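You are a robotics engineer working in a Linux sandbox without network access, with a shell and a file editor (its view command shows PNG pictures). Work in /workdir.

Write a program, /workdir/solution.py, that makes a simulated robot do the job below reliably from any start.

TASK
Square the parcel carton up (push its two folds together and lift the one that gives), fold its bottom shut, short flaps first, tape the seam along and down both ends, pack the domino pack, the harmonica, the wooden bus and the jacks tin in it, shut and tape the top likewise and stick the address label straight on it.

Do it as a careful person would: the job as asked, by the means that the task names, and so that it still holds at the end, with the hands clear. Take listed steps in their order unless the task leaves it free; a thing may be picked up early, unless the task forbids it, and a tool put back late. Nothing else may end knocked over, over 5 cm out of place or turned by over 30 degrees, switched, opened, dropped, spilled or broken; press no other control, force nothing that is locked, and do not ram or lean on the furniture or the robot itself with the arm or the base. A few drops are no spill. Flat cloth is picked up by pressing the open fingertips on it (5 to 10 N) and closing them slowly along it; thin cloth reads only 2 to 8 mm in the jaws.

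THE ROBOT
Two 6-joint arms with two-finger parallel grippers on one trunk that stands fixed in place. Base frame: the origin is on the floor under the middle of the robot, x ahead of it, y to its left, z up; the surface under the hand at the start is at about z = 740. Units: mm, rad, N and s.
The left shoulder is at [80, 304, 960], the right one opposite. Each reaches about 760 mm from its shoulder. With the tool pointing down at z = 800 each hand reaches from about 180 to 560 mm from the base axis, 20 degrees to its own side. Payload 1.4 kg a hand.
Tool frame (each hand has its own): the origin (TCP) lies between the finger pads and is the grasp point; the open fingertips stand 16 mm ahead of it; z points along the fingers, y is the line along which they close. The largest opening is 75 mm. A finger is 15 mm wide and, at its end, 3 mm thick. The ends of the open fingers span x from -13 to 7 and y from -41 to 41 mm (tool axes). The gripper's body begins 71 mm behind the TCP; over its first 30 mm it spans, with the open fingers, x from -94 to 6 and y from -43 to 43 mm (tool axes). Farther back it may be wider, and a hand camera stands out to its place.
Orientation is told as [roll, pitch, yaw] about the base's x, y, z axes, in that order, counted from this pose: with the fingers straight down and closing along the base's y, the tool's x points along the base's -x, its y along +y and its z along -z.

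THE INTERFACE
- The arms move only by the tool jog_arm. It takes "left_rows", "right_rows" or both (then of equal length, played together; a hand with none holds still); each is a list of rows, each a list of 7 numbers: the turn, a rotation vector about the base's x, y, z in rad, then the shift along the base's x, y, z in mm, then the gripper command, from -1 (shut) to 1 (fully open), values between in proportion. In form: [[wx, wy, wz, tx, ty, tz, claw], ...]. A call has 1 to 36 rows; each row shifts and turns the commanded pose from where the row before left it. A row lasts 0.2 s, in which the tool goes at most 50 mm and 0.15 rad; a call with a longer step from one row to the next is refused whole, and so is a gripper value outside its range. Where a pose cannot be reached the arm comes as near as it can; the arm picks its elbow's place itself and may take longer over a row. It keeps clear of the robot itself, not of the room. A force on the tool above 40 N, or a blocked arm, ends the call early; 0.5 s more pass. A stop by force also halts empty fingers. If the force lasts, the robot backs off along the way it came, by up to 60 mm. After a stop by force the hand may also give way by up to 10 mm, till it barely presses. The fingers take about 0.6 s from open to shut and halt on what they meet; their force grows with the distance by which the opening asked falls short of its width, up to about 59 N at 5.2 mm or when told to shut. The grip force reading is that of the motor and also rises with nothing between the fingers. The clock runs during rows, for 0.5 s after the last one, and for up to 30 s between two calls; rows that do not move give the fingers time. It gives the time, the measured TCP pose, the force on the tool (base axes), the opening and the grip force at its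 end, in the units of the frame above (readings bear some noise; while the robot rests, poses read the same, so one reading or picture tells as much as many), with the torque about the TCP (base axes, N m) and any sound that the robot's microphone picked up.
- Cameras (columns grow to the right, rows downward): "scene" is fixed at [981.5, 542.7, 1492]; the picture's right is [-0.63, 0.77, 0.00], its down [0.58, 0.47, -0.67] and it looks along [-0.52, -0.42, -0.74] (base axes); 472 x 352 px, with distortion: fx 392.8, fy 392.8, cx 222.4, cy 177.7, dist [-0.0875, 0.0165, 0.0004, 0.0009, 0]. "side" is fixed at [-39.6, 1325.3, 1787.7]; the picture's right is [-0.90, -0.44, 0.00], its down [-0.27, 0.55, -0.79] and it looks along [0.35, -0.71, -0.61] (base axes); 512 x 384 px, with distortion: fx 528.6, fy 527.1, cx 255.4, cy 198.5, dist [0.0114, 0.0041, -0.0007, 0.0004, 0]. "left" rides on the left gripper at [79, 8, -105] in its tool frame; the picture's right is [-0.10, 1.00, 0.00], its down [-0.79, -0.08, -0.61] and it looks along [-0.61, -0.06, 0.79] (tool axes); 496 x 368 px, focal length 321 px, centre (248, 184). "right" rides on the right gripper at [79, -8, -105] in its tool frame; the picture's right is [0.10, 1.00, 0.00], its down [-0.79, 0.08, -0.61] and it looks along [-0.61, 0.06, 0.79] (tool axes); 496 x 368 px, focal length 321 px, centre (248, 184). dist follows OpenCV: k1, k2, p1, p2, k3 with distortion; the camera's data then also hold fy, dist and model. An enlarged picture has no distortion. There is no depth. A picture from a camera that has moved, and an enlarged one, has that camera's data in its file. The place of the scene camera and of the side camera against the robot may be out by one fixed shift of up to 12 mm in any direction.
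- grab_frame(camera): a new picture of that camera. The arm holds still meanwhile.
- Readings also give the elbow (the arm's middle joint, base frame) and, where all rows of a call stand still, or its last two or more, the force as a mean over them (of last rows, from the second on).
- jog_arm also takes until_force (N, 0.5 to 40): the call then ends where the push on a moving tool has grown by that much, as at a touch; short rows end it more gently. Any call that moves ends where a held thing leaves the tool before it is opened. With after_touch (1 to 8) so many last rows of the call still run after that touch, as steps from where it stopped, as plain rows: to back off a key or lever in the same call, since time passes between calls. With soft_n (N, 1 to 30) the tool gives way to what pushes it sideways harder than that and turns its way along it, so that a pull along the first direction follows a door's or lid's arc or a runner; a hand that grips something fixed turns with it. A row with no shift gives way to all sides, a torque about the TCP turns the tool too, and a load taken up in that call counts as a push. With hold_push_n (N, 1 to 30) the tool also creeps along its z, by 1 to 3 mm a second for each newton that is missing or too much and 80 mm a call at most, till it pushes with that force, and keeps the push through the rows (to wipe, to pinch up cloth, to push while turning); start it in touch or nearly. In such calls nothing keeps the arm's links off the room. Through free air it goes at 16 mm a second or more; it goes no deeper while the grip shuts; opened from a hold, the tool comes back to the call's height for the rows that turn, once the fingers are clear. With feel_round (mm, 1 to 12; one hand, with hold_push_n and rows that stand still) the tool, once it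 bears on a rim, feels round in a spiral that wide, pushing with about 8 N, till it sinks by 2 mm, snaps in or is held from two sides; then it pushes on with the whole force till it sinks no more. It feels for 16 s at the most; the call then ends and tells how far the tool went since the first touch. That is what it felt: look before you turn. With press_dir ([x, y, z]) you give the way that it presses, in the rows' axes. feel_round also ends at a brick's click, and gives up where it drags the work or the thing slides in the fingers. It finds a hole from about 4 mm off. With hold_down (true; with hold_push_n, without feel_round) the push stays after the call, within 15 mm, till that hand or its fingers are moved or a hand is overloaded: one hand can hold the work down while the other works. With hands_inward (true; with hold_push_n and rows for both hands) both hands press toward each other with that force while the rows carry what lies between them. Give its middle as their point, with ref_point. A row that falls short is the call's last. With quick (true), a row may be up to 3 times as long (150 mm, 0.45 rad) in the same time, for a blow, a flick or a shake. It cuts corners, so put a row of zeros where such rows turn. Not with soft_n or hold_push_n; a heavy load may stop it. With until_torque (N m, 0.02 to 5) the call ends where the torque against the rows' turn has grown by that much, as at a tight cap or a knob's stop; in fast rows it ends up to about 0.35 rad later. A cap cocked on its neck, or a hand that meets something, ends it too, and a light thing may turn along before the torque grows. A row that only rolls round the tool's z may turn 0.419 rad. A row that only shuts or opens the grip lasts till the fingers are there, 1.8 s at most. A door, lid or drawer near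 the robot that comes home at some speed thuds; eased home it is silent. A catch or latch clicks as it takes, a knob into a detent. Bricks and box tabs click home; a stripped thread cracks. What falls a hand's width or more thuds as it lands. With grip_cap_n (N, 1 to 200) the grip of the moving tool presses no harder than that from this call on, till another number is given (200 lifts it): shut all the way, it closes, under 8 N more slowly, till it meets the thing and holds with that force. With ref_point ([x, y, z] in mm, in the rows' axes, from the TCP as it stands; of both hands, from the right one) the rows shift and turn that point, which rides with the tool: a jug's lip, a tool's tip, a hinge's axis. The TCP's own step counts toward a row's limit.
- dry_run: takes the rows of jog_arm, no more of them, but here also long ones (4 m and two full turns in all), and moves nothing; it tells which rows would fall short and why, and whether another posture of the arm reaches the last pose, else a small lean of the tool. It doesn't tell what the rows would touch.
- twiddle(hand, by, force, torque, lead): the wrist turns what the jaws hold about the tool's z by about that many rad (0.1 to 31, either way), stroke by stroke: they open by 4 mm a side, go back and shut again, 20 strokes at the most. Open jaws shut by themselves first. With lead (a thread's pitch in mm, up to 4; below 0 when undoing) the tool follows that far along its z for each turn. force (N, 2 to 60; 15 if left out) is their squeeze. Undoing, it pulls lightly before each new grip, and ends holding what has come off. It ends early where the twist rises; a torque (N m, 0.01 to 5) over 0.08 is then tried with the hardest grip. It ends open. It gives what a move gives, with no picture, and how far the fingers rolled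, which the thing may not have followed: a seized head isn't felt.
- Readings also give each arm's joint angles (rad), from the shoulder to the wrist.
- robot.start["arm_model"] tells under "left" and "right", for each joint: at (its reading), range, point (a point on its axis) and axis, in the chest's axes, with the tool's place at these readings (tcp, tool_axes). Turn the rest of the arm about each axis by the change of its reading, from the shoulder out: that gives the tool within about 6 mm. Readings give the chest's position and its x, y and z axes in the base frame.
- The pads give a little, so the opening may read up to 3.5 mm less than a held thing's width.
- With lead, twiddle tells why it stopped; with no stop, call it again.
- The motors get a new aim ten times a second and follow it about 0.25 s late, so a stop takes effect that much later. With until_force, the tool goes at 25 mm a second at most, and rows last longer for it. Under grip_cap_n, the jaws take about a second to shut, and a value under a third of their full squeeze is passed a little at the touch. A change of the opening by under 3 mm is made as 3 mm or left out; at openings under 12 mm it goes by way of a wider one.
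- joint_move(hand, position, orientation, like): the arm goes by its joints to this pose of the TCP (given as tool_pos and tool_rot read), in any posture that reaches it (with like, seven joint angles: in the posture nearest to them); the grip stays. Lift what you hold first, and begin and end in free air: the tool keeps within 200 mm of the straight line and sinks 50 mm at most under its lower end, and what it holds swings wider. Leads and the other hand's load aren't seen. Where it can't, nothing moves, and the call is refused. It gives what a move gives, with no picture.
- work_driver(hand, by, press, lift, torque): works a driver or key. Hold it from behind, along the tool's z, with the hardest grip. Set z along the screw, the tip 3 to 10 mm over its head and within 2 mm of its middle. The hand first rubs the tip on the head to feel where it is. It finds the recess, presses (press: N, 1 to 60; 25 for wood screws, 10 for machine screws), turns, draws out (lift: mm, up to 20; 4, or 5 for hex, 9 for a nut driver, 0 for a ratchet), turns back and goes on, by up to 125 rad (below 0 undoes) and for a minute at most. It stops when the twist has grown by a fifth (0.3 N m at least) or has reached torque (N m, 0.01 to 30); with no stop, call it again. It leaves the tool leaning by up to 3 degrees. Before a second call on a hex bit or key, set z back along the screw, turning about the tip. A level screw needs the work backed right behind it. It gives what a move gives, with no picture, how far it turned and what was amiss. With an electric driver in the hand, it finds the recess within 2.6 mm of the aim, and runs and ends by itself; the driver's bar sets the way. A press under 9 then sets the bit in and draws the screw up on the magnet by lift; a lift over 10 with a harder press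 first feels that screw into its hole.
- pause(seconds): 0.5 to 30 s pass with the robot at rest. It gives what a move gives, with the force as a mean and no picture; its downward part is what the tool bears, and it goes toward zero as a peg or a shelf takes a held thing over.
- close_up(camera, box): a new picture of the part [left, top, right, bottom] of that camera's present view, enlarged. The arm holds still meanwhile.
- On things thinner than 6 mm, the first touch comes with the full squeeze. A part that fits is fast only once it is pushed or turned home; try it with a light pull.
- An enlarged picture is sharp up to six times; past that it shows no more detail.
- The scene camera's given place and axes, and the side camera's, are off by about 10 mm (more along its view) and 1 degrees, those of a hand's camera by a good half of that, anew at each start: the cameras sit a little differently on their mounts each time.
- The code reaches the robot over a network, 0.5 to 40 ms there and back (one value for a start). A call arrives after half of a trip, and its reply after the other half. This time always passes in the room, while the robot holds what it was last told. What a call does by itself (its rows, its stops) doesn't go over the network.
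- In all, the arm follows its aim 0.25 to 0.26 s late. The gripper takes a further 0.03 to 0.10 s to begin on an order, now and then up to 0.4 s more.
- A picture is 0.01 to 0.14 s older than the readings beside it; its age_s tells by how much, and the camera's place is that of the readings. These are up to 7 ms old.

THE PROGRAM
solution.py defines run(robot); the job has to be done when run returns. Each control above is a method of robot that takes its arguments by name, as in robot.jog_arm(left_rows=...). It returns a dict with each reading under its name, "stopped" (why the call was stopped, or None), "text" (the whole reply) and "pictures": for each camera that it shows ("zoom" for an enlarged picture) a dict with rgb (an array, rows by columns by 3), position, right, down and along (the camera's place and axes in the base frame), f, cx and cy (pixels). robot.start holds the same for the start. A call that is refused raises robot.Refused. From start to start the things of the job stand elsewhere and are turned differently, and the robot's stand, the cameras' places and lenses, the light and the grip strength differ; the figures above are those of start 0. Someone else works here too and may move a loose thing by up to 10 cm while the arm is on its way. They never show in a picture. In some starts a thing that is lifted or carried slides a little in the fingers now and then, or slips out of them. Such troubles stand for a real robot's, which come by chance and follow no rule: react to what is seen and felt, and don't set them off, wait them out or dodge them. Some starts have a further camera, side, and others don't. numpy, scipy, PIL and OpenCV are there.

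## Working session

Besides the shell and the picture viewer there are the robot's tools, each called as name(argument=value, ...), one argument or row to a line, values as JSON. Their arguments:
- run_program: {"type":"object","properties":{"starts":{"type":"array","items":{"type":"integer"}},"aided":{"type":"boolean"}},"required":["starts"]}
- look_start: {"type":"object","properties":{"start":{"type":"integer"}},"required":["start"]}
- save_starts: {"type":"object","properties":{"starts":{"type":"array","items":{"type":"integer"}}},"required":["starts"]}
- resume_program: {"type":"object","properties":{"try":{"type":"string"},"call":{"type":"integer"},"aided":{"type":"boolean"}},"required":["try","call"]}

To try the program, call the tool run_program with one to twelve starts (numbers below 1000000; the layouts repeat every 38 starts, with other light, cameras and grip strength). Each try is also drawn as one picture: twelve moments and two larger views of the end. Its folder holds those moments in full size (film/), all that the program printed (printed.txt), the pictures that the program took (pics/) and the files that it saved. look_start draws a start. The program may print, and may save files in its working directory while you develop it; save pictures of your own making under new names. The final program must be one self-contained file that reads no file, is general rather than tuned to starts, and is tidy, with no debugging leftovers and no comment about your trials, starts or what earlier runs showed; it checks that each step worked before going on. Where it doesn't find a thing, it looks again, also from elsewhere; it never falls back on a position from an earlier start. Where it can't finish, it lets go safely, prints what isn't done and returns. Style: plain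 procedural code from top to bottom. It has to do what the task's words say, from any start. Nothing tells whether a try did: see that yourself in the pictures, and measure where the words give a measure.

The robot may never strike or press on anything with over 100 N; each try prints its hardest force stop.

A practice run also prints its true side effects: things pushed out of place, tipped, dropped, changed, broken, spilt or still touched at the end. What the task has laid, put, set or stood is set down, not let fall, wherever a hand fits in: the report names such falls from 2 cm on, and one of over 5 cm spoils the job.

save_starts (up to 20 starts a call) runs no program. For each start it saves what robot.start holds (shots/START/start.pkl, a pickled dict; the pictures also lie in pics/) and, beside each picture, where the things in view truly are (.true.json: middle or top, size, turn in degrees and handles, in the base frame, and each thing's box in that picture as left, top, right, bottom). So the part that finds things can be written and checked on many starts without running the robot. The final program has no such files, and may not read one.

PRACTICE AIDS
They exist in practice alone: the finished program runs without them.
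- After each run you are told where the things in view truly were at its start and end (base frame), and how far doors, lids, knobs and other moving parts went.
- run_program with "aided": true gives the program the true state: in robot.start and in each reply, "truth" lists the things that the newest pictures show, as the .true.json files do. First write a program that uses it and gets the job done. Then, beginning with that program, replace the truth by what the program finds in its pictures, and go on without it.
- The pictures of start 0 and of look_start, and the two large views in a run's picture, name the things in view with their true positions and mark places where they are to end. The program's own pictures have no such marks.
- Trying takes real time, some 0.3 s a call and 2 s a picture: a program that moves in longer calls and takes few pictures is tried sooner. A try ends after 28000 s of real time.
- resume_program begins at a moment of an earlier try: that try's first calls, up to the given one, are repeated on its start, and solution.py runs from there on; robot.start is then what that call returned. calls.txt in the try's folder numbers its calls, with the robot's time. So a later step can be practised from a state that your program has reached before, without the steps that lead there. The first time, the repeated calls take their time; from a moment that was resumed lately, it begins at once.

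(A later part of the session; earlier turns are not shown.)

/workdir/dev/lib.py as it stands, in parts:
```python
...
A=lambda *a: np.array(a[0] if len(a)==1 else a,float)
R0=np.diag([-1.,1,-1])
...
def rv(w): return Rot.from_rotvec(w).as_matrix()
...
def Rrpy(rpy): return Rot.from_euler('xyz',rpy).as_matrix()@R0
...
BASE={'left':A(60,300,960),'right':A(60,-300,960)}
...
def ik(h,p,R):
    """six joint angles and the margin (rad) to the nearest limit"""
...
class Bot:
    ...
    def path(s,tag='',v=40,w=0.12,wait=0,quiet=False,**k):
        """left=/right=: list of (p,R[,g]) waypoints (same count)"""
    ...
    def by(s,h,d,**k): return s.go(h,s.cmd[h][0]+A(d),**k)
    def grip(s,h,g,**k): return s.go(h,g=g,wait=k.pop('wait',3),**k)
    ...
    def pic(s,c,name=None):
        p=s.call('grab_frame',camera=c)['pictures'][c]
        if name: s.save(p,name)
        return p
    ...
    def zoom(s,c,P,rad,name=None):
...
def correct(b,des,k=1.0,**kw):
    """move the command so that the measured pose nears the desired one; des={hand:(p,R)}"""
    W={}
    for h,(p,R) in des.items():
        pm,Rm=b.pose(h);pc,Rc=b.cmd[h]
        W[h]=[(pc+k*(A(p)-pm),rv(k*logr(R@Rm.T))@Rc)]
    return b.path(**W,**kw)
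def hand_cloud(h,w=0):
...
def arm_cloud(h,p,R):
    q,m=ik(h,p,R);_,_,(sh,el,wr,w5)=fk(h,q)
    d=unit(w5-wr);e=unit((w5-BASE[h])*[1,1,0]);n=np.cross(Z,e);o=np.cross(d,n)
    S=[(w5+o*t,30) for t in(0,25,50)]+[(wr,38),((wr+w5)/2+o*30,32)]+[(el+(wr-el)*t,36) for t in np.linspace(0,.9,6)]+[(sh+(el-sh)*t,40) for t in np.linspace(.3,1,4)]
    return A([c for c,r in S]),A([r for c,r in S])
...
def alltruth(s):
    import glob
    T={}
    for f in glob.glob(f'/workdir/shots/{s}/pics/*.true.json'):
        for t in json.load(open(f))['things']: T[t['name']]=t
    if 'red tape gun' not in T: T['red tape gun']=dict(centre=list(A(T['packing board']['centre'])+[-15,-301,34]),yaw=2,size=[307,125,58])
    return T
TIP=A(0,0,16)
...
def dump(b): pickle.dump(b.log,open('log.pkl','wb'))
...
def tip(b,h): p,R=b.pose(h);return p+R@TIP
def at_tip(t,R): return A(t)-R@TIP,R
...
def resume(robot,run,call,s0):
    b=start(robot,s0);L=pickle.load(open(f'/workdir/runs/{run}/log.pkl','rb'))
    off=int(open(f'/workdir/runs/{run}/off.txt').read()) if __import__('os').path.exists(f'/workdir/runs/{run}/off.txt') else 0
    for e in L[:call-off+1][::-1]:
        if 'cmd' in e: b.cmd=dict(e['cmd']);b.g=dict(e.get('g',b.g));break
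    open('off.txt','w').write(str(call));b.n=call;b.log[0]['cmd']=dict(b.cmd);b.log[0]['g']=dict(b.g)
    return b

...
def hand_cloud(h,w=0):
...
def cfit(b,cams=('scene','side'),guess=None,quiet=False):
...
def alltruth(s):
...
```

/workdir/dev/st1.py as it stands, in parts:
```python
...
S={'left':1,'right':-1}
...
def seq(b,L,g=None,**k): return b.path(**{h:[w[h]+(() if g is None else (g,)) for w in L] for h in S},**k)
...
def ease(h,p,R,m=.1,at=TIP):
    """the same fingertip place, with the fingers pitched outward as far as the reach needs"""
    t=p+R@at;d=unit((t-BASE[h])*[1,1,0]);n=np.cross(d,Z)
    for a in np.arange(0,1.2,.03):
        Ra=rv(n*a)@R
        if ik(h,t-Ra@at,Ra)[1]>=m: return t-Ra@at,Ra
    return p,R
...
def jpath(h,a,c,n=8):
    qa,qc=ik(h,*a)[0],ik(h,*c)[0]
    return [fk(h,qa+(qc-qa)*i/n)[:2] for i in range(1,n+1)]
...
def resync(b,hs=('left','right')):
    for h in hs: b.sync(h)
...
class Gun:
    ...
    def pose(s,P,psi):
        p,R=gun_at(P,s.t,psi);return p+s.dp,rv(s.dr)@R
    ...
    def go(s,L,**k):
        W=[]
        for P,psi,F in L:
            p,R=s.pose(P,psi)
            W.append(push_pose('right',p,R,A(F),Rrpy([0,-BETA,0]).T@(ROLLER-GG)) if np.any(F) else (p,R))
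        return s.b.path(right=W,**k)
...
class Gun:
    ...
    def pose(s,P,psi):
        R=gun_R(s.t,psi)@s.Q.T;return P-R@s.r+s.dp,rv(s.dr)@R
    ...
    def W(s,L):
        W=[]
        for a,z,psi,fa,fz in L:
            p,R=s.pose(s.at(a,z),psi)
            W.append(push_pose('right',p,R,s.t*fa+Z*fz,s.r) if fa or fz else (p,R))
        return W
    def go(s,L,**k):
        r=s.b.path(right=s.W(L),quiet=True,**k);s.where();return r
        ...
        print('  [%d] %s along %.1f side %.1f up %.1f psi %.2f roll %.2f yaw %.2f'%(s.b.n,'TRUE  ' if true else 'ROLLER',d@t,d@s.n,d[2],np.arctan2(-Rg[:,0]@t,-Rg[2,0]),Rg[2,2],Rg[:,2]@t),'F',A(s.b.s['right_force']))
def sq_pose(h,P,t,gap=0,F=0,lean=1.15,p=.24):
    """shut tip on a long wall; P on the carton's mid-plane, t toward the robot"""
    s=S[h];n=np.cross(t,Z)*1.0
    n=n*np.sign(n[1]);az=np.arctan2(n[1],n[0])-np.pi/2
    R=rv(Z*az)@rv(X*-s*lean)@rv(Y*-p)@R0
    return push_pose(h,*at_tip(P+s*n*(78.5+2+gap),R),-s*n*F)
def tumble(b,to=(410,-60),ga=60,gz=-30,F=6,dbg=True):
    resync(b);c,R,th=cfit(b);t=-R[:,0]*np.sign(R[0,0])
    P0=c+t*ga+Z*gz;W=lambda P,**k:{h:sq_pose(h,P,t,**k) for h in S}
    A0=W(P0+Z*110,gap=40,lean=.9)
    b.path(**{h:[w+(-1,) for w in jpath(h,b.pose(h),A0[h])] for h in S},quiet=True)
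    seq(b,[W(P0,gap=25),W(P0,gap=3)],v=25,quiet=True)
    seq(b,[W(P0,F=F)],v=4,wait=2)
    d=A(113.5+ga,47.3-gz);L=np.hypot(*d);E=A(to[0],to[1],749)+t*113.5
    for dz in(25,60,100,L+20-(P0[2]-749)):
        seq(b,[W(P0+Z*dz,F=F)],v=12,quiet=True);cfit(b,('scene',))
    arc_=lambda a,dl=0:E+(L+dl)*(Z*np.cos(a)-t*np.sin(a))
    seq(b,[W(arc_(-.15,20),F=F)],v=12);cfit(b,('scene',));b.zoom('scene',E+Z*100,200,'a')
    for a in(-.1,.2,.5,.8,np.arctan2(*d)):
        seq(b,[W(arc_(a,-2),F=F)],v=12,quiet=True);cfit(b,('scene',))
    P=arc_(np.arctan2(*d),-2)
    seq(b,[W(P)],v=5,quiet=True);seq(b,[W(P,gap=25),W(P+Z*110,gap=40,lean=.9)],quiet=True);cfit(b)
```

```bash
cd /workdir
sed -i 's/def sq_pose(h,P,t,gap=0,F=0,lean=1.15,p=.24)/def sq_pose(h,P,t,gap=0,F=0,lean=.78,p=.24)/; s/ga=60,gz=-30,F=6/ga=60,gz=-27,F=8/; s/gap=40,lean=.9/gap=40/g' dev/st1.py
cat > solution.py <<'E'
import sys;sys.path.insert(0,'/workdir/dev')
from st1 import *
def run(robot):
    b=resume(robot,'069_start30',191,30)
    resync(b);p,R=b.pose('left');b.go('left',p+A(0,120,40),R,quiet=True)
    tumble(b)
    dump(b)
E
python dev/mock.py 2>&1 | tail
```

```text
mock ok
```

resume_program(
  try="069_start30",
  call=191,
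  aided=true,
)

```text
start 30: the program ran to its end; ended at 253 s after 31 calls; force stops 0; side effects: none; picture: runs/073_start30/film.png
truly, at the start (base frame, mm): parcel carton middle [455.0, 105.0, 751.0], turned -90.0 degrees; domino pack middle [321.0, 433.0, 763.0], turned -67.0 degrees; parcel carton inside top [415.0, 105.0, 827.0], turned -90.0 degrees; harmonica middle [335.0, 315.0, 759.0], turned -93.0 degrees; wooden bus middle [419.0, -409.0, 764.0], turned 57.0 degrees; jacks tin middle [406.0, 328.0, 763.0], turned -79.0 degrees; address label middle [523.0, 340.0, 824.0], turned -90.0 degrees; parcel carton back bottom flap middle [371.0, -45.0, 760.0], turned to 0.0 degrees (shut 90.0, open 0.0); parcel carton right bottom flap middle [375.0, -80.0, 753.0], turned to -0.0 degrees (shut 90.0, open 0.0); parcel carton front bottom flap middle [371.0, 105.0, 751.0], turned to 0.0 degrees (shut 90.0, open 0.0); parcel carton back wall middle [455.0, -45.0, 760.0], turned to 178.0 degrees (shut 90.0, open 0.0); parcel carton left bottom flap middle [375.0, 140.0, 757.0], turned to 0.0 degrees (shut 90.0, open 0.0); parcel carton right wall middle [455.0, -80.0, 753.0], turned to 2.0 degrees (shut 90.0, open 0.0); packing board middle [455.0, 30.0, 744.0], turned -90.0 degrees; parcel carton left wall middle [455.0, 140.0, 757.0], turned to 2.0 degrees (shut 90.0, open 0.0); parcel carton back top flap middle [539.0, -45.0, 760.0], turned to 0.0 degrees (shut 90.0, open 0.0)
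truly, at the end (base frame, mm): parcel carton middle [429.0, 22.0, 863.0], turned -77.0 degrees; domino pack middle [321.0, 433.0, 763.0], turned -68.0 degrees; parcel carton inside top [485.0, -43.0, 861.0], turned -77.0 degrees; harmonica middle [335.0, 315.0, 759.0], turned -93.0 degrees; wooden bus middle [419.0, -409.0, 764.0], turned 57.0 degrees; jacks tin middle [406.0, 328.0, 763.0], turned -79.0 degrees; address label middle [523.0, 340.0, 824.0], turned -90.0 degrees; parcel carton back wall middle [465.0, -127.0, 862.0], turned to 91.3 degrees (shut 90.0, open 0.0); parcel carton front bottom flap middle [482.0, -4.0, 862.0], turned to 90.3 degrees (shut 90.0, open 0.0); parcel carton back bottom flap middle [500.0, -79.0, 863.0], turned to 90.3 degrees (shut 90.0, open 0.0); parcel carton right bottom flap middle [488.0, -45.0, 936.0], turned to 90.3 degrees (shut 90.0, open 0.0); parcel carton right wall middle [447.0, -55.0, 974.0], turned to 88.7 degrees (shut 90.0, open 0.0); parcel carton back top flap middle [383.0, -146.0, 862.0], turned to 1.4 degrees (shut 90.0, open 0.0); parcel carton front top flap middle [348.0, 2.0, 863.0], turned to 1.1 degrees (shut 90.0, open 0.0); parcel carton right top flap middle [370.0, -73.0, 974.0], turned to 0.0 degrees (shut 90.0, open 0.0); red tape gun middle [440.0, -272.0, 778.0], turned -3.0 degrees
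truly, parts that move: parcel carton back bottom flap turns from 90 (shut) to 0 (open) degrees: 0 at the start, 0 to 90.3 on the way, 90.3 at the end; parcel carton right bottom flap turns from 90 (shut) to 0 (open) degrees: -0 at the start, -0 to 90.7 on the way, 90.3 at the end; parcel carton front bottom flap turns from 90 (shut) to 0 (open) degrees: 0 at the start, 0 to 90.4 on the way, 90.3 at the end; parcel carton back wall turns from 90 (shut) to 0 (open) degrees: 178 at the start, 91.3 to 178 on the way, 91.3 at the end; parcel carton left bottom flap turns from 90 (shut) to 0 (open) degrees: 0 at the start, 0 to 93.5 on the way, 91.6 at the end; parcel carton right wall turns from 90 (shut) to 0 (open) degrees: 2 at the start, 2 to 88.7 on the way, 88.7 at the end; parcel carton left wall turns from 90 (shut) to 0 (open) degrees: 2 at the start, 2 to 88.7 on the way, 88.7 at the end; parcel carton back top flap turns from 90 (shut) to 0 (open) degrees: 0 at the start, 0 to 1.6 on the way, 1.4 at the end
  CARTON [403.5 -95.4 870.4] u [98. 20.  0.] w [   0.    0. -100.] th 88.7 e1 Kb=90 Kt=2 fb=90 lb=94 rb=91 rt=0
[197] t=236.0      l [322.8 -21.4 859.8] err [ -8.8  16.  -18.4] [4.  1.9 0.3] F [-3.2  9.4  1.6] w 0.0 37.5
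    r [ 357.8 -194.8  856.8] err [  8.5 -11.   -9.2] [-3.9 -2.5  0.5] F [ 1.5 -7.8  2.5] w 0.0 36.0
  CARTON [406.7 -93.3 883.9] u [ 97.  21. -12.] w [-12.  -4. -99.] th 88.7 e1 Kb=90 Kt=1 fb=90 ft=0 rb=91 rt=0
  CARTON [407.7 -92.9 901.9] u [ 92.  19. -35.] w [-34.  -8. -94.] th 88.7 e1 Kb=90 Kt=1 fb=90 ft=0 lb=94 rb=91 rt=0
  CARTON [403.6 -94.5 914.7] u [ 74.  15. -66.] w [-64. -15. -75.] th 88.7 e1 Kb=90 Kt=1 fb=90 ft=0 lb=93 rb=91 rt=0
  CARTON [ 354.9 -107.1  884. ] u [-11.  -5. -99.] w [-98. -18.  12.] th 88.7 e1 Kb=90 Kt=1 fb=90 ft=0 lb=92 rb=91 rt=0
[206] t=242.4      l [248.   -1.7 970.1] err [ -6.3  17.  -20.7] [5.2 1.4 0. ] F [ 0.3  6.7 -0.1] w 0.0 37.8
    r [ 283.9 -176.5  967.5] err [  9.9  -9.5 -10.2] [-4.  -2.7  0.5] F [ 4.3 -9.  -0.5] w 0.0 36.1
  CARTON [291.6 -85.4 886.6] u [   4.   -0. -100.] w [-99. -16.  -4.] th 88.7 e1 Kb=90 Kt=1 fb=90 ft=1 lb=92 rb=90 rt=0
  CARTON [298.7 -84.4 866.4] u [  -1.   -2. -100.] w [-99. -16.   1.] th 88.7 e1 Kb=90 Kt=1 fb=90 ft=1 lb=92 rb=90 rt=0
  CARTON [350.7 -73.5 863.9] u [  -4.    2. -100.] w [-98. -17.   3.] th 88.7 e1 Kb=90 Kt=1 fb=90 ft=1 lb=92 rb=90 rt=0
  CARTON [393.4 -61.3 863. ] u [  -0.    2. -100.] w [-98. -21.  -0.] th 88.7 e1 Kb=90 Kt=1 fb=90 ft=1 lb=92 rb=90 rt=0
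  CARTON [425.1 -55.8 862.5] u [  -0.    3. -100.] w [-97. -23.  -0.] th 88.7 e1 Kb=90 Kt=1 fb=90 ft=1 lb=92 rb=90 rt=0
  CARTON [446.  -52.  862.5] u [  -1.    2. -100.] w [-97. -24.   0.] th 88.7 e1 Kb=90 Kt=1 fb=90 ft=1 lb=92 rb=90
  CARTON [446.8 -52.2 862.4] u [  -1.    3. -100.] w [-97. -23.  -0.] th 88.7 e1 Kb=90 Kt=1 fb=90 ft=1 rb=90 rt=0
```

```bash
cd /workdir
python - <<'E'
s=open('/workdir/dev/st1.py').read()
s=s.replace("ga=60,gz=-27,F=8","ga=30,gz=-60,F=5")
s=s.replace("for dz in(25,60,100,L+20-(P0[2]-749)):","for dz in(40,80,100,L+15-(P0[2]-749)):")
s=s.replace("arc_(-.15,20)","arc_(.15,15)").replace("for a in(-.1,.2,.5,.8,np.arctan2(*d)):","for a in(.2,.45,.7,np.arctan2(*d)):")
s=s.replace("seq(b,[W(P0,F=F)],v=4,wait=2)","seq(b,[W(P0,F=F)],v=4,wait=2);print([tip(b,h)-c for h in S])")
open('/workdir/dev/st1.py','w').write(s)
E
python dev/mock.py 2>&1 | tail
```

```text
mock ok
```

resume_program(
  try="069_start30",
  call=191,
  aided=true,
)

```text
start 30: the program ran to its end; ended at 249 s after 29 calls; force stops 0; side effects: none; picture: runs/074_start30/film.png
truly, at the start (base frame, mm): parcel carton middle [455.0, 105.0, 751.0], turned -90.0 degrees; domino pack middle [321.0, 433.0, 763.0], turned -67.0 degrees; parcel carton inside top [415.0, 105.0, 827.0], turned -90.0 degrees; harmonica middle [335.0, 315.0, 759.0], turned -93.0 degrees; wooden bus middle [419.0, -409.0, 764.0], turned 57.0 degrees; jacks tin middle [406.0, 328.0, 763.0], turned -79.0 degrees; address label middle [523.0, 340.0, 824.0], turned -90.0 degrees; parcel carton back bottom flap middle [371.0, -45.0, 760.0], turned to 0.0 degrees (shut 90.0, open 0.0); parcel carton right bottom flap middle [375.0, -80.0, 753.0], turned to -0.0 degrees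 (shut 90.0, open 0.0); parcel carton front bottom flap middle [371.0, 105.0, 751.0], turned to 0.0 degrees (shut 90.0, open 0.0); parcel carton back wall middle [455.0, -45.0, 760.0], turned to 178.0 degrees (shut 90.0, open 0.0); parcel carton left bottom flap middle [375.0, 140.0, 757.0], turned to 0.0 degrees (shut 90.0, open 0.0); parcel carton right wall middle [455.0, -80.0, 753.0], turned to 2.0 degrees (shut 90.0, open 0.0); packing board middle [455.0, 30.0, 744.0], turned -90.0 degrees; parcel carton left wall middle [455.0, 140.0, 757.0], turned to 2.0 degrees (shut 90.0, open 0.0); parcel carton back top flap middle [539.0, -45.0, 760.0], turned to 0.0 degrees (shut 90.0, open 0.0)
truly, at the end (base frame, mm): parcel carton middle [372.0, 11.0, 796.0], turned 10.0 degrees; domino pack middle [321.0, 433.0, 763.0], turned -68.0 degrees; parcel carton inside top [385.0, -64.0, 757.0], turned 10.0 degrees; harmonica middle [335.0, 315.0, 759.0], turned -93.0 degrees; wooden bus middle [419.0, -409.0, 764.0], turned 57.0 degrees; jacks tin middle [406.0, 328.0, 763.0], turned -79.0 degrees; address label middle [523.0, 340.0, 824.0], turned -90.0 degrees; parcel carton front top flap middle [372.0, 10.0, 880.0], turned to 1.5 degrees (shut 90.0, open 0.0); parcel carton back top flap middle [402.0, -139.0, 880.0], turned to 1.5 degrees (shut 90.0, open 0.0); parcel carton right top flap middle [497.0, -44.0, 876.0], turned to 0.0 degrees (shut 90.0, open 0.0); parcel carton back wall middle [402.0, -140.0, 796.0], turned to 91.3 degrees (shut 90.0, open 0.0); red tape gun middle [440.0, -272.0, 778.0], turned -3.0 degrees; parcel carton left top flap middle [277.0, -84.0, 876.0], turned to 0.4 degrees (shut 90.0, open 0.0); parcel carton right wall middle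 [497.0, -44.0, 796.0], turned to 88.7 degrees (shut 90.0, open 0.0); packing board middle [455.0, 30.0, 744.0], turned -90.0 degrees; parcel carton front bottom flap middle [379.0, -27.0, 751.0], turned to 90.3 degrees (shut 90.0, open 0.0)
truly, parts that move: parcel carton back bottom flap turns from 90 (shut) to 0 (open) degrees: 0 at the start, 0 to 90.3 on the way, 90.3 at the end; parcel carton right bottom flap turns from 90 (shut) to 0 (open) degrees: -0 at the start, -0 to 90.7 on the way, 90.3 at the end; parcel carton front bottom flap turns from 90 (shut) to 0 (open) degrees: 0 at the start, 0 to 90.4 on the way, 90.3 at the end; parcel carton back wall turns from 90 (shut) to 0 (open) degrees: 178 at the start, 91.3 to 178 on the way, 91.3 at the end; parcel carton left bottom flap turns from 90 (shut) to 0 (open) degrees: 0 at the start, 0 to 93.5 on the way, 91 at the end; parcel carton right wall turns from 90 (shut) to 0 (open) degrees: 2 at the start, 2 to 88.7 on the way, 88.7 at the end; parcel carton left wall turns from 90 (shut) to 0 (open) degrees: 2 at the start, 2 to 88.7 on the way, 88.7 at the end; parcel carton back top flap turns from 90 (shut) to 0 (open) degrees: 0 at the start, 0 to 2.6 on the way, 1.5 at the end
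  CARTON [403.5 -95.4 870.4] u [98. 20.  0.] w [   0.    0. -100.] th 88.7 e1 Kb=90 Kt=2 fb=90 lb=94 rb=91 rt=0
[197] t=235.4      l [351.8 -15.1 825.8] err [-6.2  9.1 -9.6] [ 2.  1. -0.] F [-2.2  5.   1. ] w 0.0 37.6
    r [ 387.6 -189.1  823.4] err [ 5.4 -6.5 -5. ] [-2.  -1.4  0.2] F [ 1.5 -4.5  0.4] w 0.0 36.0
[array([-45.8,  69.9, -55.3]), array([-14.5, -82. , -57.9])]
  CARTON [416.  -90.9 896. ] u [ 95.  19. -25.] w [-24.  -7. -97.] th 88.7 e1 Kb=90 Kt=2 fb=90 ft=1 rb=91 rt=0
  CARTON [429.6 -89.4 913.5] u [ 79.  15. -60.] w [-59. -13. -80.] th 88.7 e1 Kb=90 Kt=2 fb=90 ft=1 rb=91 rt=0
  CARTON [434.2 -89.3 913.1] u [ 59.   9. -80.] w [-79. -16. -60.] th 88.7 e1 Kb=90 Kt=2 fb=90 ft=1 lb=93 rb=91 rt=0
  CARTON [ 342.5 -109.8  874.2] u [-96. -16. -23.] w [-23.   1.  97.] th 88.7 e1 Kb=90 Kt=2 fb=90 ft=2 lb=91 lt=0 rb=91 rt=0
[206] t=241.6      l [303.8  10.6 953.6] err [ -6.5   9.2 -11.5] [ 2.5  1.1 -0.5] F [ 1.   3.  -0.5] w 0.0 37.9
    r [ 340.2 -164.3  953.7] err [ 4.  -5.3 -5.1] [-1.7 -0.8  0. ] F [ 4.2 -4.9 -0.8] w 0.0 36.1
  CARTON [338.  -75.8 868.9] u [-66. -12. -74.] w [-74. -10.  67.] th 88.7 e1 Kb=90 Kt=2 fb=90 ft=2 lb=91 rb=90 rt=0
  CARTON [329.9 -77.8 849.6] u [-78. -15. -60.] w [-60.  -6.  80.] th 88.7 e1 Kb=90 Kt=2 fb=90 ft=2 lb=91 rb=90 rt=0
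  CARTON [353.3 -73.1 835.9] u [-90. -15. -41.] w [-41.  -2.  91.] th 88.7 e1 Kb=90 Kt=2 fb=90 ft=2 lt=0 rb=90 rt=0
  CARTON [371.6 -70.3 816.9] u [-97. -15. -16.] w [-17.   5.  98.] th 88.7 e1 Kb=90 Kt=2 fb=90 ft=2 rb=90 rt=0
  CARTON [386.9 -65.2 797.2] u [-98. -17.  -0.] w [ -0.   1. 100.] th 88.7 e1 Kb=90 Kt=3 fb=90 ft=2 rb=90 rt=0
  CARTON [387.  -64.2 796.4] u [-98. -18.   0.] w [  0.  -0. 100.] th 88.7 e1 Kt=2 fb=90 ft=2 lt=0 rt=0
```

```bash
cd /workdir
python - <<'E'
import sys;sys.path.insert(0,'/workdir/dev')
from st1 import *
import glob
for s in range(38):
    T=alltruth(s);o=[]
    b=T['packing board']['centre']
    for n,h in(('domino pack','left'),('harmonica','left'),('jacks tin','left'),('wooden bus','right')):
        if n not in T: o.append(n[:3]+' ?');continue
        t=T[n];c=A(t['centre']);d=c-BASE[h];az=np.degrees(np.arctan2(d[1],d[0]))
        m=ik(h,A(c[0],c[1],772),rv(Z*np.radians(az))@R0)[1]
        o.append('%s(%d,%d) r%d rel%4d m%5.2f'%(n[:3],c[0],c[1],np.hypot(*d[:2]),(t['yaw']-az+90)%180-90,m))
    print(s,'b%d,%d'%(b[0],b[1]),' '.join(o))
print({n:T[n] for n in('domino pack','wooden bus','harmonica','jacks tin','address label','label feeder') if n in T})
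E
```

```text
0 b518,73 dom(355,418) r317 rel   2 m 0.92 har(328,251) r272 rel -62 m 0.92 jac(474,353) r417 rel -86 m 0.63 woo(631,-331) r571 rel   3 m-0.94
1 b412,78 dom(276,484) r283 rel  70 m 0.97 har(267,301) r207 rel -18 m 0.62 jac(372,358) r317 rel  89 m 0.92 woo(389,-360) r334 rel  41 m 0.88
2 b420,-70 dom(262,297) r202 rel -20 m 0.60 har(245,158) r233 rel -20 m 0.74 jac(364,254) r307 rel  47 m 0.94 woo(367,-495) r363 rel  -1 m 0.80
3 b506,-6 dom(392,302) r332 rel -80 m 0.88 har(346,144) r325 rel -63 m 0.90 jac(472,321) r412 rel  69 m 0.65 woo(552,-423) r507 rel -13 m-0.39
4 b455,30 dom(312,396) r269 rel   2 m 0.90 har(306,283) r246 rel  14 m 0.80 jac(515,456) r481 rel  -8 m 0.11 woo(540,-407) r491 rel  19 m-0.27
5 b488,37 dom(385,457) r360 rel  11 m 0.81 har(343,212) r296 rel -71 m 0.96 jac(478,343) r420 rel  14 m 0.62 woo(558,-385) r505 rel -16 m-0.37
6 b511,28 dom(319,341) r262 rel  82 m 0.87 har(435,293) r375 rel  68 m 0.77 jac(488,468) r459 rel  63 m 0.43 woo(640,-388) r586 rel  -1 m-1.07
7 b507,94 dom(393,511) r394 rel -47 m 0.71 har(372,359) r317 rel -86 m 0.92 jac(494,369) r439 rel  89 m 0.55 woo(542,-334) r483 rel   7 m 0.06
8 b458,-68 dom(360,336) r302 rel -21 m 0.95 har(304,18) r372 rel -33 m 0.78 jac(476,356) r419 rel -24 m 0.63 woo(570,-515) r553 rel -18 m-0.77
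9 b499,-84 dom(440,317) r380 rel  -5 m 0.75 har(316,110) r318 rel -67 m 0.91 jac(462,240) r406 rel  85 m 0.67 woo(420,-513) r418 rel  77 m 0.63
10 b467,84 dom(303,492) r309 rel  22 m 0.93 har(391,325) r331 rel -27 m 0.88 jac(430,410) r386 rel -69 m 0.74 woo(463,-359) r407 rel  14 m 0.67
11 b455,-81 dom(316,325) r257 rel -40 m 0.85 har(343,178) r308 rel  83 m 0.94 jac(431,232) r377 rel  65 m 0.76 woo(423,-512) r420 rel -25 m 0.62
12 b419,79 dom(306,440) r283 rel -37 m 0.97 har(291,337) r233 rel  27 m 0.74 jac(413,374) r360 rel  10 m 0.81 woo(488,-358) r431 rel   1 m 0.58
13 b505,30 dom(317,369) r266 rel  77 m 0.89 har(385,315) r325 rel  84 m 0.90 jac(452,352) r395 rel -15 m 0.71 woo(629,-393) r576 rel  33 m-0.98
14 b351,45 dom(242,479) r255 rel -15 m 0.84 har(219,308) r159 rel -79 m 0.43 jac(335,373) r284 rel -18 m 0.97 woo(288,-402) r249 rel  59 m 0.81
15 b508,79 dom(438,461) r410 rel  84 m 0.66 har(349,332) r290 rel  52 m 0.97 jac(468,368) r413 rel  66 m 0.65 woo(449,-356) r393 rel  48 m 0.72
16 b505,-70 dom(440,330) r381 rel  -6 m 0.75 har(417,204) r369 rel  60 m 0.79 jac(555,373) r500 rel   0 m-0.33 woo(538,-520) r526 rel  70 m-0.54
17 b509,-33 dom(384,383) r334 rel  -2 m 0.88 har(362,218) r312 rel -29 m 0.93 jac(484,284) r424 rel  57 m 0.61 woo ?
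18 b405,-70 dom(254,326) r195 rel  17 m 0.58 har(285,215) r240 rel -72 m 0.77 jac(380,366) r326 rel -27 m 0.90 woo(344,-523) r361 rel -69 m 0.81
19 b456,-111 dom(306,295) r246 rel -10 m 0.80 har(289,109) r298 rel -59 m 0.96 jac(412,168) r375 rel -58 m 0.77 woo(576,-547) r572 rel  89 m-0.94
20 b410,39 dom(340,464) r324 rel   0 m 0.90 har(271,296) r211 rel  13 m 0.64 jac(379,353) r323 rel  -2 m 0.90 woo(429,-410) r385 rel -43 m 0.74
21 b410,84 dom(281,494) r294 rel  35 m 0.97 har(288,368) r237 rel  70 m 0.76 jac(385,380) r334 rel -38 m 0.88 woo(400,-342) r342 rel -11 m 0.86
22 b460,-10 dom(376,414) r335 rel -54 m 0.87 har(307,260) r250 rel -88 m 0.81 jac(419,270) r360 rel -75 m 0.81 woo(394,-460) r370 rel -53 m 0.78
23 b455,-120 dom(390,280) r330 rel   1 m 0.89 har(277,7) r364 rel -56 m 0.80 jac(501,306) r441 rel -54 m 0.54 woo(451,-561) r470 rel -23 m 0.30
24 b455,-70 dom(298,303) r238 rel -80 m 0.76 har(337,169) r306 rel -38 m 0.94 jac(494,372) r439 rel  24 m 0.54 woo(582,-494) r556 rel -61 m-0.80
25 b452,-13 dom(368,393) r321 rel  46 m 0.91 har(310,254) r254 rel -17 m 0.83 jac(439,243) r383 rel  20 m 0.75 woo(538,-451) r501 rel -29 m-0.34
26 b456,-20 dom(311,345) r255 rel  -9 m 0.84 har(316,226) r266 rel  28 m 0.89 jac(416,260) r358 rel -73 m 0.82 woo(557,-460) r522 rel -43 m-0.51
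27 b496,-107 dom(340,324) r281 rel  32 m 0.96 har(399,144) r373 rel  25 m 0.78 jac(485,231) r430 rel  29 m 0.58 woo(622,-538) r610 rel  61 m-1.29
28 b505,-20 dom(365,387) r317 rel -16 m 0.92 har(434,256) r376 rel -38 m 0.77 jac(532,405) r483 rel  87 m 0.06 woo(454,-448) r420 rel  76 m 0.62
29 b401,-73 dom(280,343) r224 rel -53 m 0.70 har(276,143) r267 rel  44 m 0.89 jac(397,240) r342 rel -79 m 0.86 woo(451,-513) r445 rel  27 m 0.52
30 b455,30 dom(321,433) r292 rel  85 m 0.97 har(335,315) r275 rel  83 m 0.93 jac(406,328) r347 rel -83 m 0.85 woo(419,-409) r375 rel  73 m 0.77
31 b405,80 dom(302,474) r298 rel  38 m 0.96 har(239,315) r179 rel  55 m 0.51 jac(433,495) r420 rel  64 m 0.62 woo(387,-363) r333 rel  79 m 0.88
32 b463,96 dom(311,515) r330 rel  72 m 0.89 har(306,311) r246 rel   0 m 0.80 jac(432,479) r412 rel  49 m 0.65 woo(444,-344) r386 rel  57 m 0.74
33 b541,23 dom(406,405) r361 rel -15 m 0.81 har(397,311) r337 rel  89 m 0.87 jac(501,321) r441 rel  16 m 0.54 woo(484,-413) r438 rel  75 m 0.55
34 b516,-71 dom(377,316) r317 rel  39 m 0.92 har(385,179) r346 rel -56 m 0.85 jac(474,209) r423 rel -67 m 0.61 woo(547,-499) r526 rel  24 m-0.54
35 b403,-80 dom(301,336) r243 rel  78 m 0.78 har(379,138) r357 rel  32 m 0.82 jac(361,234) r308 rel  13 m 0.94 woo(547,-515) r532 rel   1 m-0.59
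36 b418,-73 dom(262,305) r202 rel  49 m 0.60 har(231,165) r217 rel -52 m 0.67 jac(407,235) r353 rel -18 m 0.83 woo(508,-491) r487 rel  -4 m-0.05
37 b406,-9 dom(266,431) r244 rel -41 m 0.79 har(256,222) r210 rel  25 m 0.64 jac(413,425) r374 rel  62 m 0.77 woo(472,-446) r437 rel -60 m 0.56
{'domino pack': {'name': 'domino pack', 'centre': [266.0, 431.0, 763.0], 'size': [90.0, 46.0, 28.0], 'yaw': -9.0, 'tilt': 0, 'foot_top_z': [749.0, 777.0], 'box': [400, 0, 463, 11]}, 'wooden bus': {'name': 'wooden bus', 'centre': [472.0, -446.0, 764.0], 'size': [80.0, 36.0, 30.0], 'yaw': 100.0, 'tilt': 0, 'foot_top_z': [749.0, 779.0]}, 'harmonica': {'name': 'harmonica', 'centre': [256.0, 222.0, 759.0], 'size': [102.0, 28.0, 20.0], 'yaw': 4.0, 'tilt': 0, 'foot_top_z': [749.0, 769.0], 'box': [164, 0, 197, 4]}, 'jacks tin': {'name': 'jacks tin', 'centre': [413.0, 425.0, 763.0], 'size': [52.0, 52.0, 28.0], 'yaw': -98.0, 'tilt': 0, 'foot_top_z': [749.0, 777.0], 'box': [363, 89, 424, 146]}, 'address label': {'name': 'address label', 'centre': [474.0, 301.0, 824.0], 'size': [76.0, 100.0, 0.0], 'yaw': -91.0, 'tilt': 0, 'foot_top_z': [823.0, 825.0], 'box': [230, 160, 315, 237]}, 'label feeder': {'name': 'label feeder', 'centre': [507.0, 301.0, 786.0], 'size': [120.0, 118.0, 75.0], 'yaw': -91.0, 'tilt': 0, 'foot_top_z': [749.0, 824.0], 'box': [210, 148, 332, 260]}}
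```

```bash
cd /workdir; cat > dev/pack_study.py <<'E'
import sys;sys.path.insert(0,'/workdir/dev')
from st1 import *
from scipy.optimize import minimize
def tube(P,c,az,top=916):
    d=(P-A(c[0],c[1],0))@rv(Z*az);e=np.abs(d[:,:2])-[111.75,76.75]
    s=np.abs(np.linalg.norm(np.maximum(e,0),axis=1)+np.minimum(e.max(1),0))
    return np.hypot(s,np.maximum(d[:,2]-top,0))-1.75
def Rof(az,l,p): return rv(Z*az)@rv(X*l)@rv(Y*p)@R0
def score(h,c,az,u,v,z,l,p,w,flip=0):
    R=Rof(az+np.pi*flip,l,p);t=A(c[0],c[1],z)+rv(Z*az)@A(u,v,0);pos=t-R@TIP
    P=pos+hand_cloud(h,w)[::3]@R.T;C,r=arm_cloud(h,pos,R)
    return min(tube(P,c,az).min(),(tube(C,c,az)-r).min()),ik(h,pos,R)[1]
if __name__=='__main__':
  for h,c,az in(('left',(400,0),0),('left',(400,60),0),('left',(400,120),0),('left',(470,120),0),('left',(400,0),.8),('left',(400,60),.8),('left',(450,120),1.1),('left',(420,60),1.57),('left',(420,120),1.57),('right',(400,-95),.17),('right',(470,-95),.17)):
    for v in(-45,0,45):
        o=[]
        for z in(772,820,860,900,945):
            best=(-99,)
            for flip in((0,1) if az>.5 else (0,)):
              for l in np.arange(-.7,.71,.1):
                for p in np.arange(-.9,.41,.1):
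                  if ik(h,*at_tip(A(c[0],c[1],z),Rof(az+np.pi*flip,l,p)))[1]<-.25: continue
                  for u,vv in(((0,v),) if z==772 else [(u,vv) for u in(-30,0,30) for vv in(-30,0,30)]):
                    cl,m=score(h,c,az,u,vv,z,l,p,44,flip);s=min(cl,m*100,15)-(abs(l)+abs(p))*.5
                    if s>best[0]: best=(s,l,p,u,vv,flip)
            o.append('%3.0f l%4.1f p%4.1f f%d'%(best[0],best[1],best[2],best[5]) if len(best)>1 else '   none')
            if v and z==772: break
        print(h[0],c,az,v,' | '.join(o),flush=True)
E
time timeout 550 python dev/pack_study.py
```

```text
l (400, 0) 0 -45  -1 l-0.3 p 0.1 f0
l (400, 0) 0 0   0 l-0.1 p 0.1 f0 |  15 l-0.0 p-0.0 f0 |  15 l-0.0 p-0.0 f0 |  15 l-0.0 p-0.0 f0 |  15 l-0.0 p-0.1 f0
l (400, 0) 0 45  -1 l-0.0 p-0.0 f0
l (400, 60) 0 -45  -1 l-0.3 p-0.0 f0
l (400, 60) 0 0  -0 l-0.0 p-0.0 f0 |  15 l-0.0 p-0.0 f0 |  15 l-0.0 p-0.0 f0 |  15 l-0.0 p-0.0 f0 |  15 l-0.1 p-0.0 f0
l (400, 60) 0 45  -1 l 0.3 p-0.0 f0
l (400, 120) 0 -45  -1 l-0.3 p-0.0 f0
l (400, 120) 0 0  -0 l-0.0 p-0.0 f0 |  15 l-0.0 p-0.0 f0 |  15 l-0.0 p-0.0 f0 |  15 l-0.0 p-0.0 f0 |  15 l-0.0 p-0.0 f0
l (400, 120) 0 45  -1 l 0.3 p-0.0 f0
l (470, 120) 0 -45  -1 l-0.3 p-0.0 f0
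l (470, 120) 0 0  -0 l-0.0 p-0.0 f0 |  15 l-0.0 p-0.0 f0 |  15 l-0.0 p-0.0 f0 |  15 l-0.0 p-0.0 f0 |  15 l-0.0 p-0.1 f0
l (470, 120) 0 45  -1 l 0.3 p-0.0 f0
l (400, 0) 0.8 -45   6 l-0.4 p 0.1 f0
l (400, 0) 0.8 0   6 l-0.0 p 0.1 f1 |  15 l-0.0 p-0.0 f0 |  15 l-0.0 p-0.0 f0 |  15 l-0.0 p-0.0 f0 |  15 l-0.1 p-0.0 f0
l (400, 0) 0.8 45  -1 l-0.0 p-0.0 f0
l (400, 60) 0.8 -45   6 l-0.4 p 0.1 f0
l (400, 60) 0.8 0   6 l-0.0 p 0.1 f1 |  15 l-0.0 p-0.0 f0 |  15 l-0.0 p-0.0 f0 |  15 l-0.0 p-0.0 f0 |  15 l-0.0 p-0.0 f0
l (400, 60) 0.8 45  -1 l-0.0 p-0.0 f0
l (450, 120) 1.1 -45   6 l-0.4 p 0.1 f0
l (450, 120) 1.1 0   6 l-0.0 p 0.1 f0 |  15 l-0.0 p-0.0 f0 |  15 l-0.0 p-0.0 f0 |  15 l-0.0 p-0.0 f0 |  15 l-0.0 p-0.0 f0
l (450, 120) 1.1 45  -1 l-0.0 p-0.0 f0
l (420, 60) 1.57 -45   4 l-0.5 p 0.1 f0
l (420, 60) 1.57 0   5 l 0.2 p 0.1 f1 |  15 l-0.0 p-0.0 f1 |  15 l-0.0 p-0.0 f1 |  15 l-0.0 p-0.0 f1 |  15 l-0.0 p-0.1 f1
l (420, 60) 1.57 45  -1 l-0.3 p-0.0 f1
l (420, 120) 1.57 -45   6 l-0.4 p 0.1 f0
l (420, 120) 1.57 0   6 l-0.0 p 0.1 f0 |  15 l-0.0 p-0.0 f1 |  15 l-0.0 p-0.0 f1 |  15 l-0.0 p-0.0 f0 |  15 l-0.0 p-0.0 f0
l (420, 120) 1.57 45  -1 l-0.3 p-0.0 f1
r (400, -95) 0.17 -45  -1 l-0.3 p-0.0 f0
r (400, -95) 0.17 0  -0 l-0.0 p-0.0 f0 |  15 l-0.0 p-0.0 f0 |  15 l-0.0 p-0.0 f0 |  15 l-0.0 p-0.0 f0 |  15 l-0.0 p-0.0 f0
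r (400, -95) 0.17 45  -1 l 0.3 p-0.0 f0
r (470, -95) 0.17 -45  -1 l-0.3 p-0.0 f0
r (470, -95) 0.17 0  -0 l-0.0 p-0.0 f0 |  15 l-0.0 p-0.0 f0 |  15 l-0.0 p-0.0 f0 |  15 l-0.0 p-0.1 f0 |  15 l-0.0 p-0.2 f0
r (470, -95) 0.17 45  -1 l 0.3 p-0.0 f0
real	0m37.621s
user	0m37.594s
sys	0m0.051s
```

```bash
cd /workdir
cat >> dev/st1.py <<'E'
ITEM={'domino pack':(46,28),'harmonica':(28,20),'wooden bus':(36,30),'jacks tin':(52,28)}
def jgo(b,h,p,R,g=None,**k):
    W=jpath(h,b.cmd[h],(p,R));return b.path(**{h:[w+(() if g is None else (g,)) for w in W]},**k)
def pack(b,h,name,v,lean,floor=756,s0=30):
    resync(b,[h]);T=alltruth(s0)[name];P=A(T['centre']);w,ht=ITEM[name]
    yaw=np.radians(T['yaw']) if name!='jacks tin' else 0
    R=max([rv(Z*(yaw+k*np.pi))@R0 for k in(0,1)],key=lambda R:ik(h,P,R)[1]-.1*abs(ik(h,P,R)[0][5]))
    up=ht-14 if ht>22 else 7;off=8*(name!='jacks tin')
    t=A(P[0],P[1],749+up)-R[:,0]*off;g=min(1,(w+24)/37.5-1)
    jgo(b,h,*ease(h,*at_tip(t+Z*170,R)),g,quiet=True)
    b.path(**{h:[at_tip(t+Z*40,R),at_tip(t,R)]},v=25,quiet=True);correct(b,{h:at_tip(t,R)},quiet=True)
    b.grip(h,-1,wait=7,grip_cap_n=15)
    b.path(**{h:[at_tip(t+Z*40,R),ease(h,*at_tip(A(t[0],t[1],960),R))]},quiet=True);resync(b,[h])
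    c,Rc,th=cfit(b,('scene',));az=np.arctan(Rc[1,0]/Rc[0,0]);Q=rv(Z*az)
    Rp=Q@rv(X*lean)@R0;s=np.sign(lean)
    edge=A(off,-s*w/2,16+up)
    E=A(c[0],c[1],floor+2)+Q@A(0,v,0);p=E-Rp@edge;tp=p+Rp@TIP
    hi=A(c[0],c[1],950)+Q@A(8,0,0);R1=Q@R0
    jgo(b,h,*ease(h,*at_tip(hi,R1)),quiet=True)
    mid=at_tip(A(c[0],c[1],880)+Q@A(8,0,0),R1)
    b.path(**{h:[mid]},v=25,quiet=True);correct(b,{h:mid},quiet=True);d=b.cmd[h][0]-mid[0]
    b.path(**{h:[(p-Rp[:,2]*45+d,Rp),(p+d,Rp)]},v=12,wait=1)
    b.grip(h,(w+7)/37.5-1,wait=3,quiet=True)
    b.path(**{h:[(p-Rp[:,2]*45+d,Rp),mid,ease(h,*at_tip(hi,R1))]},v=25,quiet=True)
    cfit(b,(h,'scene'));b.pic(h,name[:3]);print('   ',name,[(t['centre'],t['yaw'],t['tilt']) for t in b.last['truth'] if t['name']==name])
def park(b,h): jgo(b,h,A(300,330*S[h],1000),Rrpy([0,-.2,0]),quiet=True)
E
cat > solution.py <<'E'
import sys;sys.path.insert(0,'/workdir/dev')
from st1 import *
def run(robot):
    b=resume(robot,'074_start30',220,30)
    resync(b);park(b,'right')
    c,R,th=cfit(b);az=np.arctan(R[1,0]/R[0,0])
    def flap(c,az): 
        Q=rv(Z*az);return A(c[0],c[1],900)+Q@A(0,76.75,0),Q@Rrpy([0,-.5,0])
    p,R=flap(c,az);jgo(b,'left',p+Z*70,R,0,quiet=True);b.go('left',p,R,quiet=True);b.grip('left',-1,wait=4)
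    b.go('left',*flap((400,0),0),v=20,quiet=True);b.grip('left',0,quiet=True);b.by('left',[0,0,70],quiet=True)
    pack(b,'left','domino pack',-4,0)
    pack(b,'left','harmonica',-37,-.3);park(b,'left')
    pack(b,'right','wooden bus',29,.3);park(b,'right')
    pack(b,'left','jacks tin',-4,0,784);park(b,'left')
    b.zoom('scene',A(400,0,820),150,'z')
    dump(b)
E
python dev/mock.py 2>&1 | tail
```

```text
  MARGIN left -0.35 [392.3 -60.  965.5]
  MARGIN left -0.35 [394.9 -62.8 896. ]
  MARGIN left -0.35 [394.9 -62.8 896. ]
  MARGIN left -0.35 [ 402.6 -105.7  784.1]
  MARGIN left -0.35 [392.3 -60.  965.5]
  MARGIN left -0.35 [394.9 -62.8 896. ]
  MARGIN left -0.35 [394.9 -62.8 896. ]
  MARGIN left -0.35 [387.7 -68.2 816. ]
  MARGIN left -0.35 [392.3 -60.  965.5]
mock ok
```

```bash
cd /workdir; sed -i 's/flap((400,0),0)/flap((400,5),0)/' solution.py
```

```text
(no output)
```

resume_program(
  try="074_start30",
  call=220,
  aided=true,
)

```text
start 30: the program ran to its end; ended at 370 s after 73 calls; force stops 0; side effects: none; picture: runs/075_start30/film.png
truly, at the start (base frame, mm): parcel carton middle [455.0, 105.0, 751.0], turned -90.0 degrees; domino pack middle [321.0, 433.0, 763.0], turned -67.0 degrees; parcel carton inside top [415.0, 105.0, 827.0], turned -90.0 degrees; harmonica middle [335.0, 315.0, 759.0], turned -93.0 degrees; wooden bus middle [419.0, -409.0, 764.0], turned 57.0 degrees; jacks tin middle [406.0, 328.0, 763.0], turned -79.0 degrees; address label middle [523.0, 340.0, 824.0], turned -90.0 degrees; parcel carton back bottom flap middle [371.0, -45.0, 760.0], turned to 0.0 degrees (shut 90.0, open 0.0); parcel carton right bottom flap middle [375.0, -80.0, 753.0], turned to -0.0 degrees (shut 90.0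, open 0.0); parcel carton front bottom flap middle [371.0, 105.0, 751.0], turned to 0.0 degrees (shut 90.0, open 0.0); parcel carton back wall middle [455.0, -45.0, 760.0], turned to 178.0 degrees (shut 90.0, open 0.0); parcel carton left bottom flap middle [375.0, 140.0, 757.0], turned to 0.0 degrees (shut 90.0, open 0.0); parcel carton right wall middle [455.0, -80.0, 753.0], turned to 2.0 degrees (shut 90.0, open 0.0); packing board middle [455.0, 30.0, 744.0], turned -90.0 degrees; parcel carton left wall middle [455.0, 140.0, 757.0], turned to 2.0 degrees (shut 90.0, open 0.0); parcel carton back top flap middle [539.0, -45.0, 760.0], turned to 0.0 degrees (shut 90.0, open 0.0)
truly, at the end (base frame, mm): parcel carton middle [399.0, 74.0, 796.0], turned -4.0 degrees; domino pack middle [402.0, 16.0, 770.0], turned 173.0 degrees; harmonica middle [392.0, -52.0, 766.0], turned 171.0 degrees; wooden bus middle [402.0, 57.0, 771.0], turned -4.0 degrees; jacks tin middle [399.0, -4.0, 798.0], turned -85.0 degrees; address label middle [523.0, 340.0, 824.0], turned -90.0 degrees; red tape gun middle [440.0, -272.0, 778.0], turned -3.0 degrees; parcel carton back top flap middle [392.0, -79.0, 880.0], turned to -0.0 degrees (shut 90.0, open 0.0); parcel carton front top flap middle [399.0, 74.0, 880.0], turned to 0.6 degrees (shut 90.0, open 0.0); parcel carton back wall middle [392.0, -79.0, 796.0], turned to 91.3 degrees (shut 90.0, open 0.0); label feeder middle [556.0, 340.0, 786.0], turned -90.0 degrees; parcel carton left top flap middle [284.0, 5.0, 876.0], turned to 0.4 degrees (shut 90.0, open 0.0); parcel carton left wall middle [284.0, 5.0, 796.0], turned to 88.7 degrees (shut 90.0, open 0.0); parcel carton back bottom flap middle [394.0, -41.0, 751.0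], turned to 90.2 degrees (shut 90.0, open 0.0); parcel carton front bottom flap middle [397.0, 36.0, 751.0], turned to 90.2 degrees (shut 90.0, open 0.0); teal painting shirt middle [431.0, 629.0, 772.0], its own corners (two of the hem, then the upper outer ends) [[346.0, 615.0, 742.0], [423.0, 633.0, 741.0], [479.0, 531.0, 741.0], [374.0, 703.0, 741.0]], the middle of its top edge [521.0, 602.0, 742.0], 20% lying open
truly, parts that move: parcel carton back bottom flap turns from 90 (shut) to 0 (open) degrees: 0 at the start, 0 to 90.3 on the way, 90.2 at the end; parcel carton right bottom flap turns from 90 (shut) to 0 (open) degrees: -0 at the start, -0 to 90.7 on the way, 89.9 at the end; parcel carton front bottom flap turns from 90 (shut) to 0 (open) degrees: 0 at the start, 0 to 90.4 on the way, 90.2 at the end; parcel carton back wall turns from 90 (shut) to 0 (open) degrees: 178 at the start, 91.3 to 178 on the way, 91.3 at the end; parcel carton left bottom flap turns from 90 (shut) to 0 (open) degrees: 0 at the start, 0 to 93.5 on the way, 89.9 at the end; parcel carton right wall turns from 90 (shut) to 0 (open) degrees: 2 at the start, 2 to 88.7 on the way, 88.7 at the end; parcel carton left wall turns from 90 (shut) to 0 (open) degrees: 2 at the start, 2 to 88.7 on the way, 88.7 at the end; parcel carton back top flap turns from 90 (shut) to 0 (open) degrees: 0 at the start, 0 to 2.6 on the way, -0 at the end
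  CARTON [387.  -64.2 796.3] u [-98. -18.   0.] w [  0.  -0. 100.] th 88.7 e1 Kt=2 fb=90 ft=2 lt=0 rb=90 rt=0
[226] t=256.4      l [373.2  12.1 902.7] err [-0.2  0.8  2.7] [-0.5  0.1 -0.5] F [1.1 0.1 2.9] w 2.6 53.9
[233] t=272.0      l [318.9 440.1 777.9] err [ 0.6  2.9 -0.1] [ 0.2  0.2 -0.2] F [-1.3  0.4  0.2] w 45.9 12.3
  CARTON [395.   -2.  796.4] u [-100.    6.   -0.] w [ -0.   0. 100.] th 88.7 e1 Kb=90 Kt=1 ft=1 lt=0 rt=0
[239] t=283.6      l [402.7  -6.6 788.4] err [-0.3 -0.4  3.5] [ 0.   0.  -0.2] F [ 0.4  0.9 -0.3] w 45.9 12.2
  CARTON [395.   -2.  796.4] u [-100.    6.   -0.] w [ -0.  -0. 100.] th 88.7 e1 Kb=90 Kt=1 fb=90 ft=1 lt=0 rt=0
    domino pack [([400.0, -4.0, 770.0], 175.0, 0)]
[248] t=297.9      l [336.8 322.8 771.4] err [ 0.9 -1.9  0.9] [ 0.2 -0.5 -0.3] F [ 1.6 -0.1  0.3] w 27.8 9.0
  CARTON [394.9  -1.9 796.3] u [-100.    6.    0.] w [  0.  -0. 100.] th 88.7 e1 Kt=1 fb=90 ft=1 lt=0
[254] t=308.4      l [398.6 -50.  788.1] err [-1.  -4.2  5.3] [-1.3 -0.1  0.2] F [-0.4 -0.8  0.8] w 27.8 15.8
  CARTON [395.5  -3.  796.4] u [-100.    7.   -0.] w [ -0.  -0. 100.] th 88.7 e1 Kb=90 Kt=-0 fb=90 ft=1 lt=0 rt=0
    harmonica [([392.0, -52.0, 766.0], 171.0, 0)]
[264] t=327.0      r [ 424.4 -403.2  780.1] err [-0.2  0.7  0.6] [-0.6  0.1  0.2] F [-0.1  0.6  1.1] w 25.5 14.4
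  CARTON [395.5  -2.9 796.3] u [-100.    7.    0.] w [  0.  -0. 100.] th 88.7 e1 Kt=-0 fb=90 ft=1 lt=0
[270] t=337.5      r [406.6  31.5 808.9] err [ 1.2 -0.5 17.6] [0.3 0.5 0.3] F [-0.4 -6.7 23.9] w 28.5 17.1
  CARTON [395.5  -2.5 796.4] u [-100.    7.   -0.] w [ -0.  -0. 100.] th 88.7 e1 Kb=90 Kt=-0 fb=90 ft=1 lt=0 rt=0
    wooden bus [([402.0, 57.0, 771.0], -4.0, 91)]
[280] t=353.4      l [404.9 332.  779.5] err [-2.2  4.   3.1] [ 0.8  0.3 -0. ] F [-2.2  0.   2.7] w 50.7 14.8
  CARTON [395.5  -2.5 796.5] u [-100.    7.   -0.] w [ -0.   0. 100.] th 88.7 e1 Kt=-0 fb=90 ft=1 lt=0 rt=0
[286] t=362.8      l [395.4  -6.  817.6] err [-1.  -1.6  4.8] [-0.3 -0.4 -0.6] F [ 2.3 -1.1  2.7] w 50.7 14.2
  CARTON [395.5  -2.5 796.4] u [-100.    7.    0.] w [  0.  -0. 100.] th 88.7 e1 Kb=90 Kt=-0 fb=90 ft=1 lt=0 rb=90 rt=0
    jacks tin [([399.0, -4.0, 798.0], -85.0, 0)]
```

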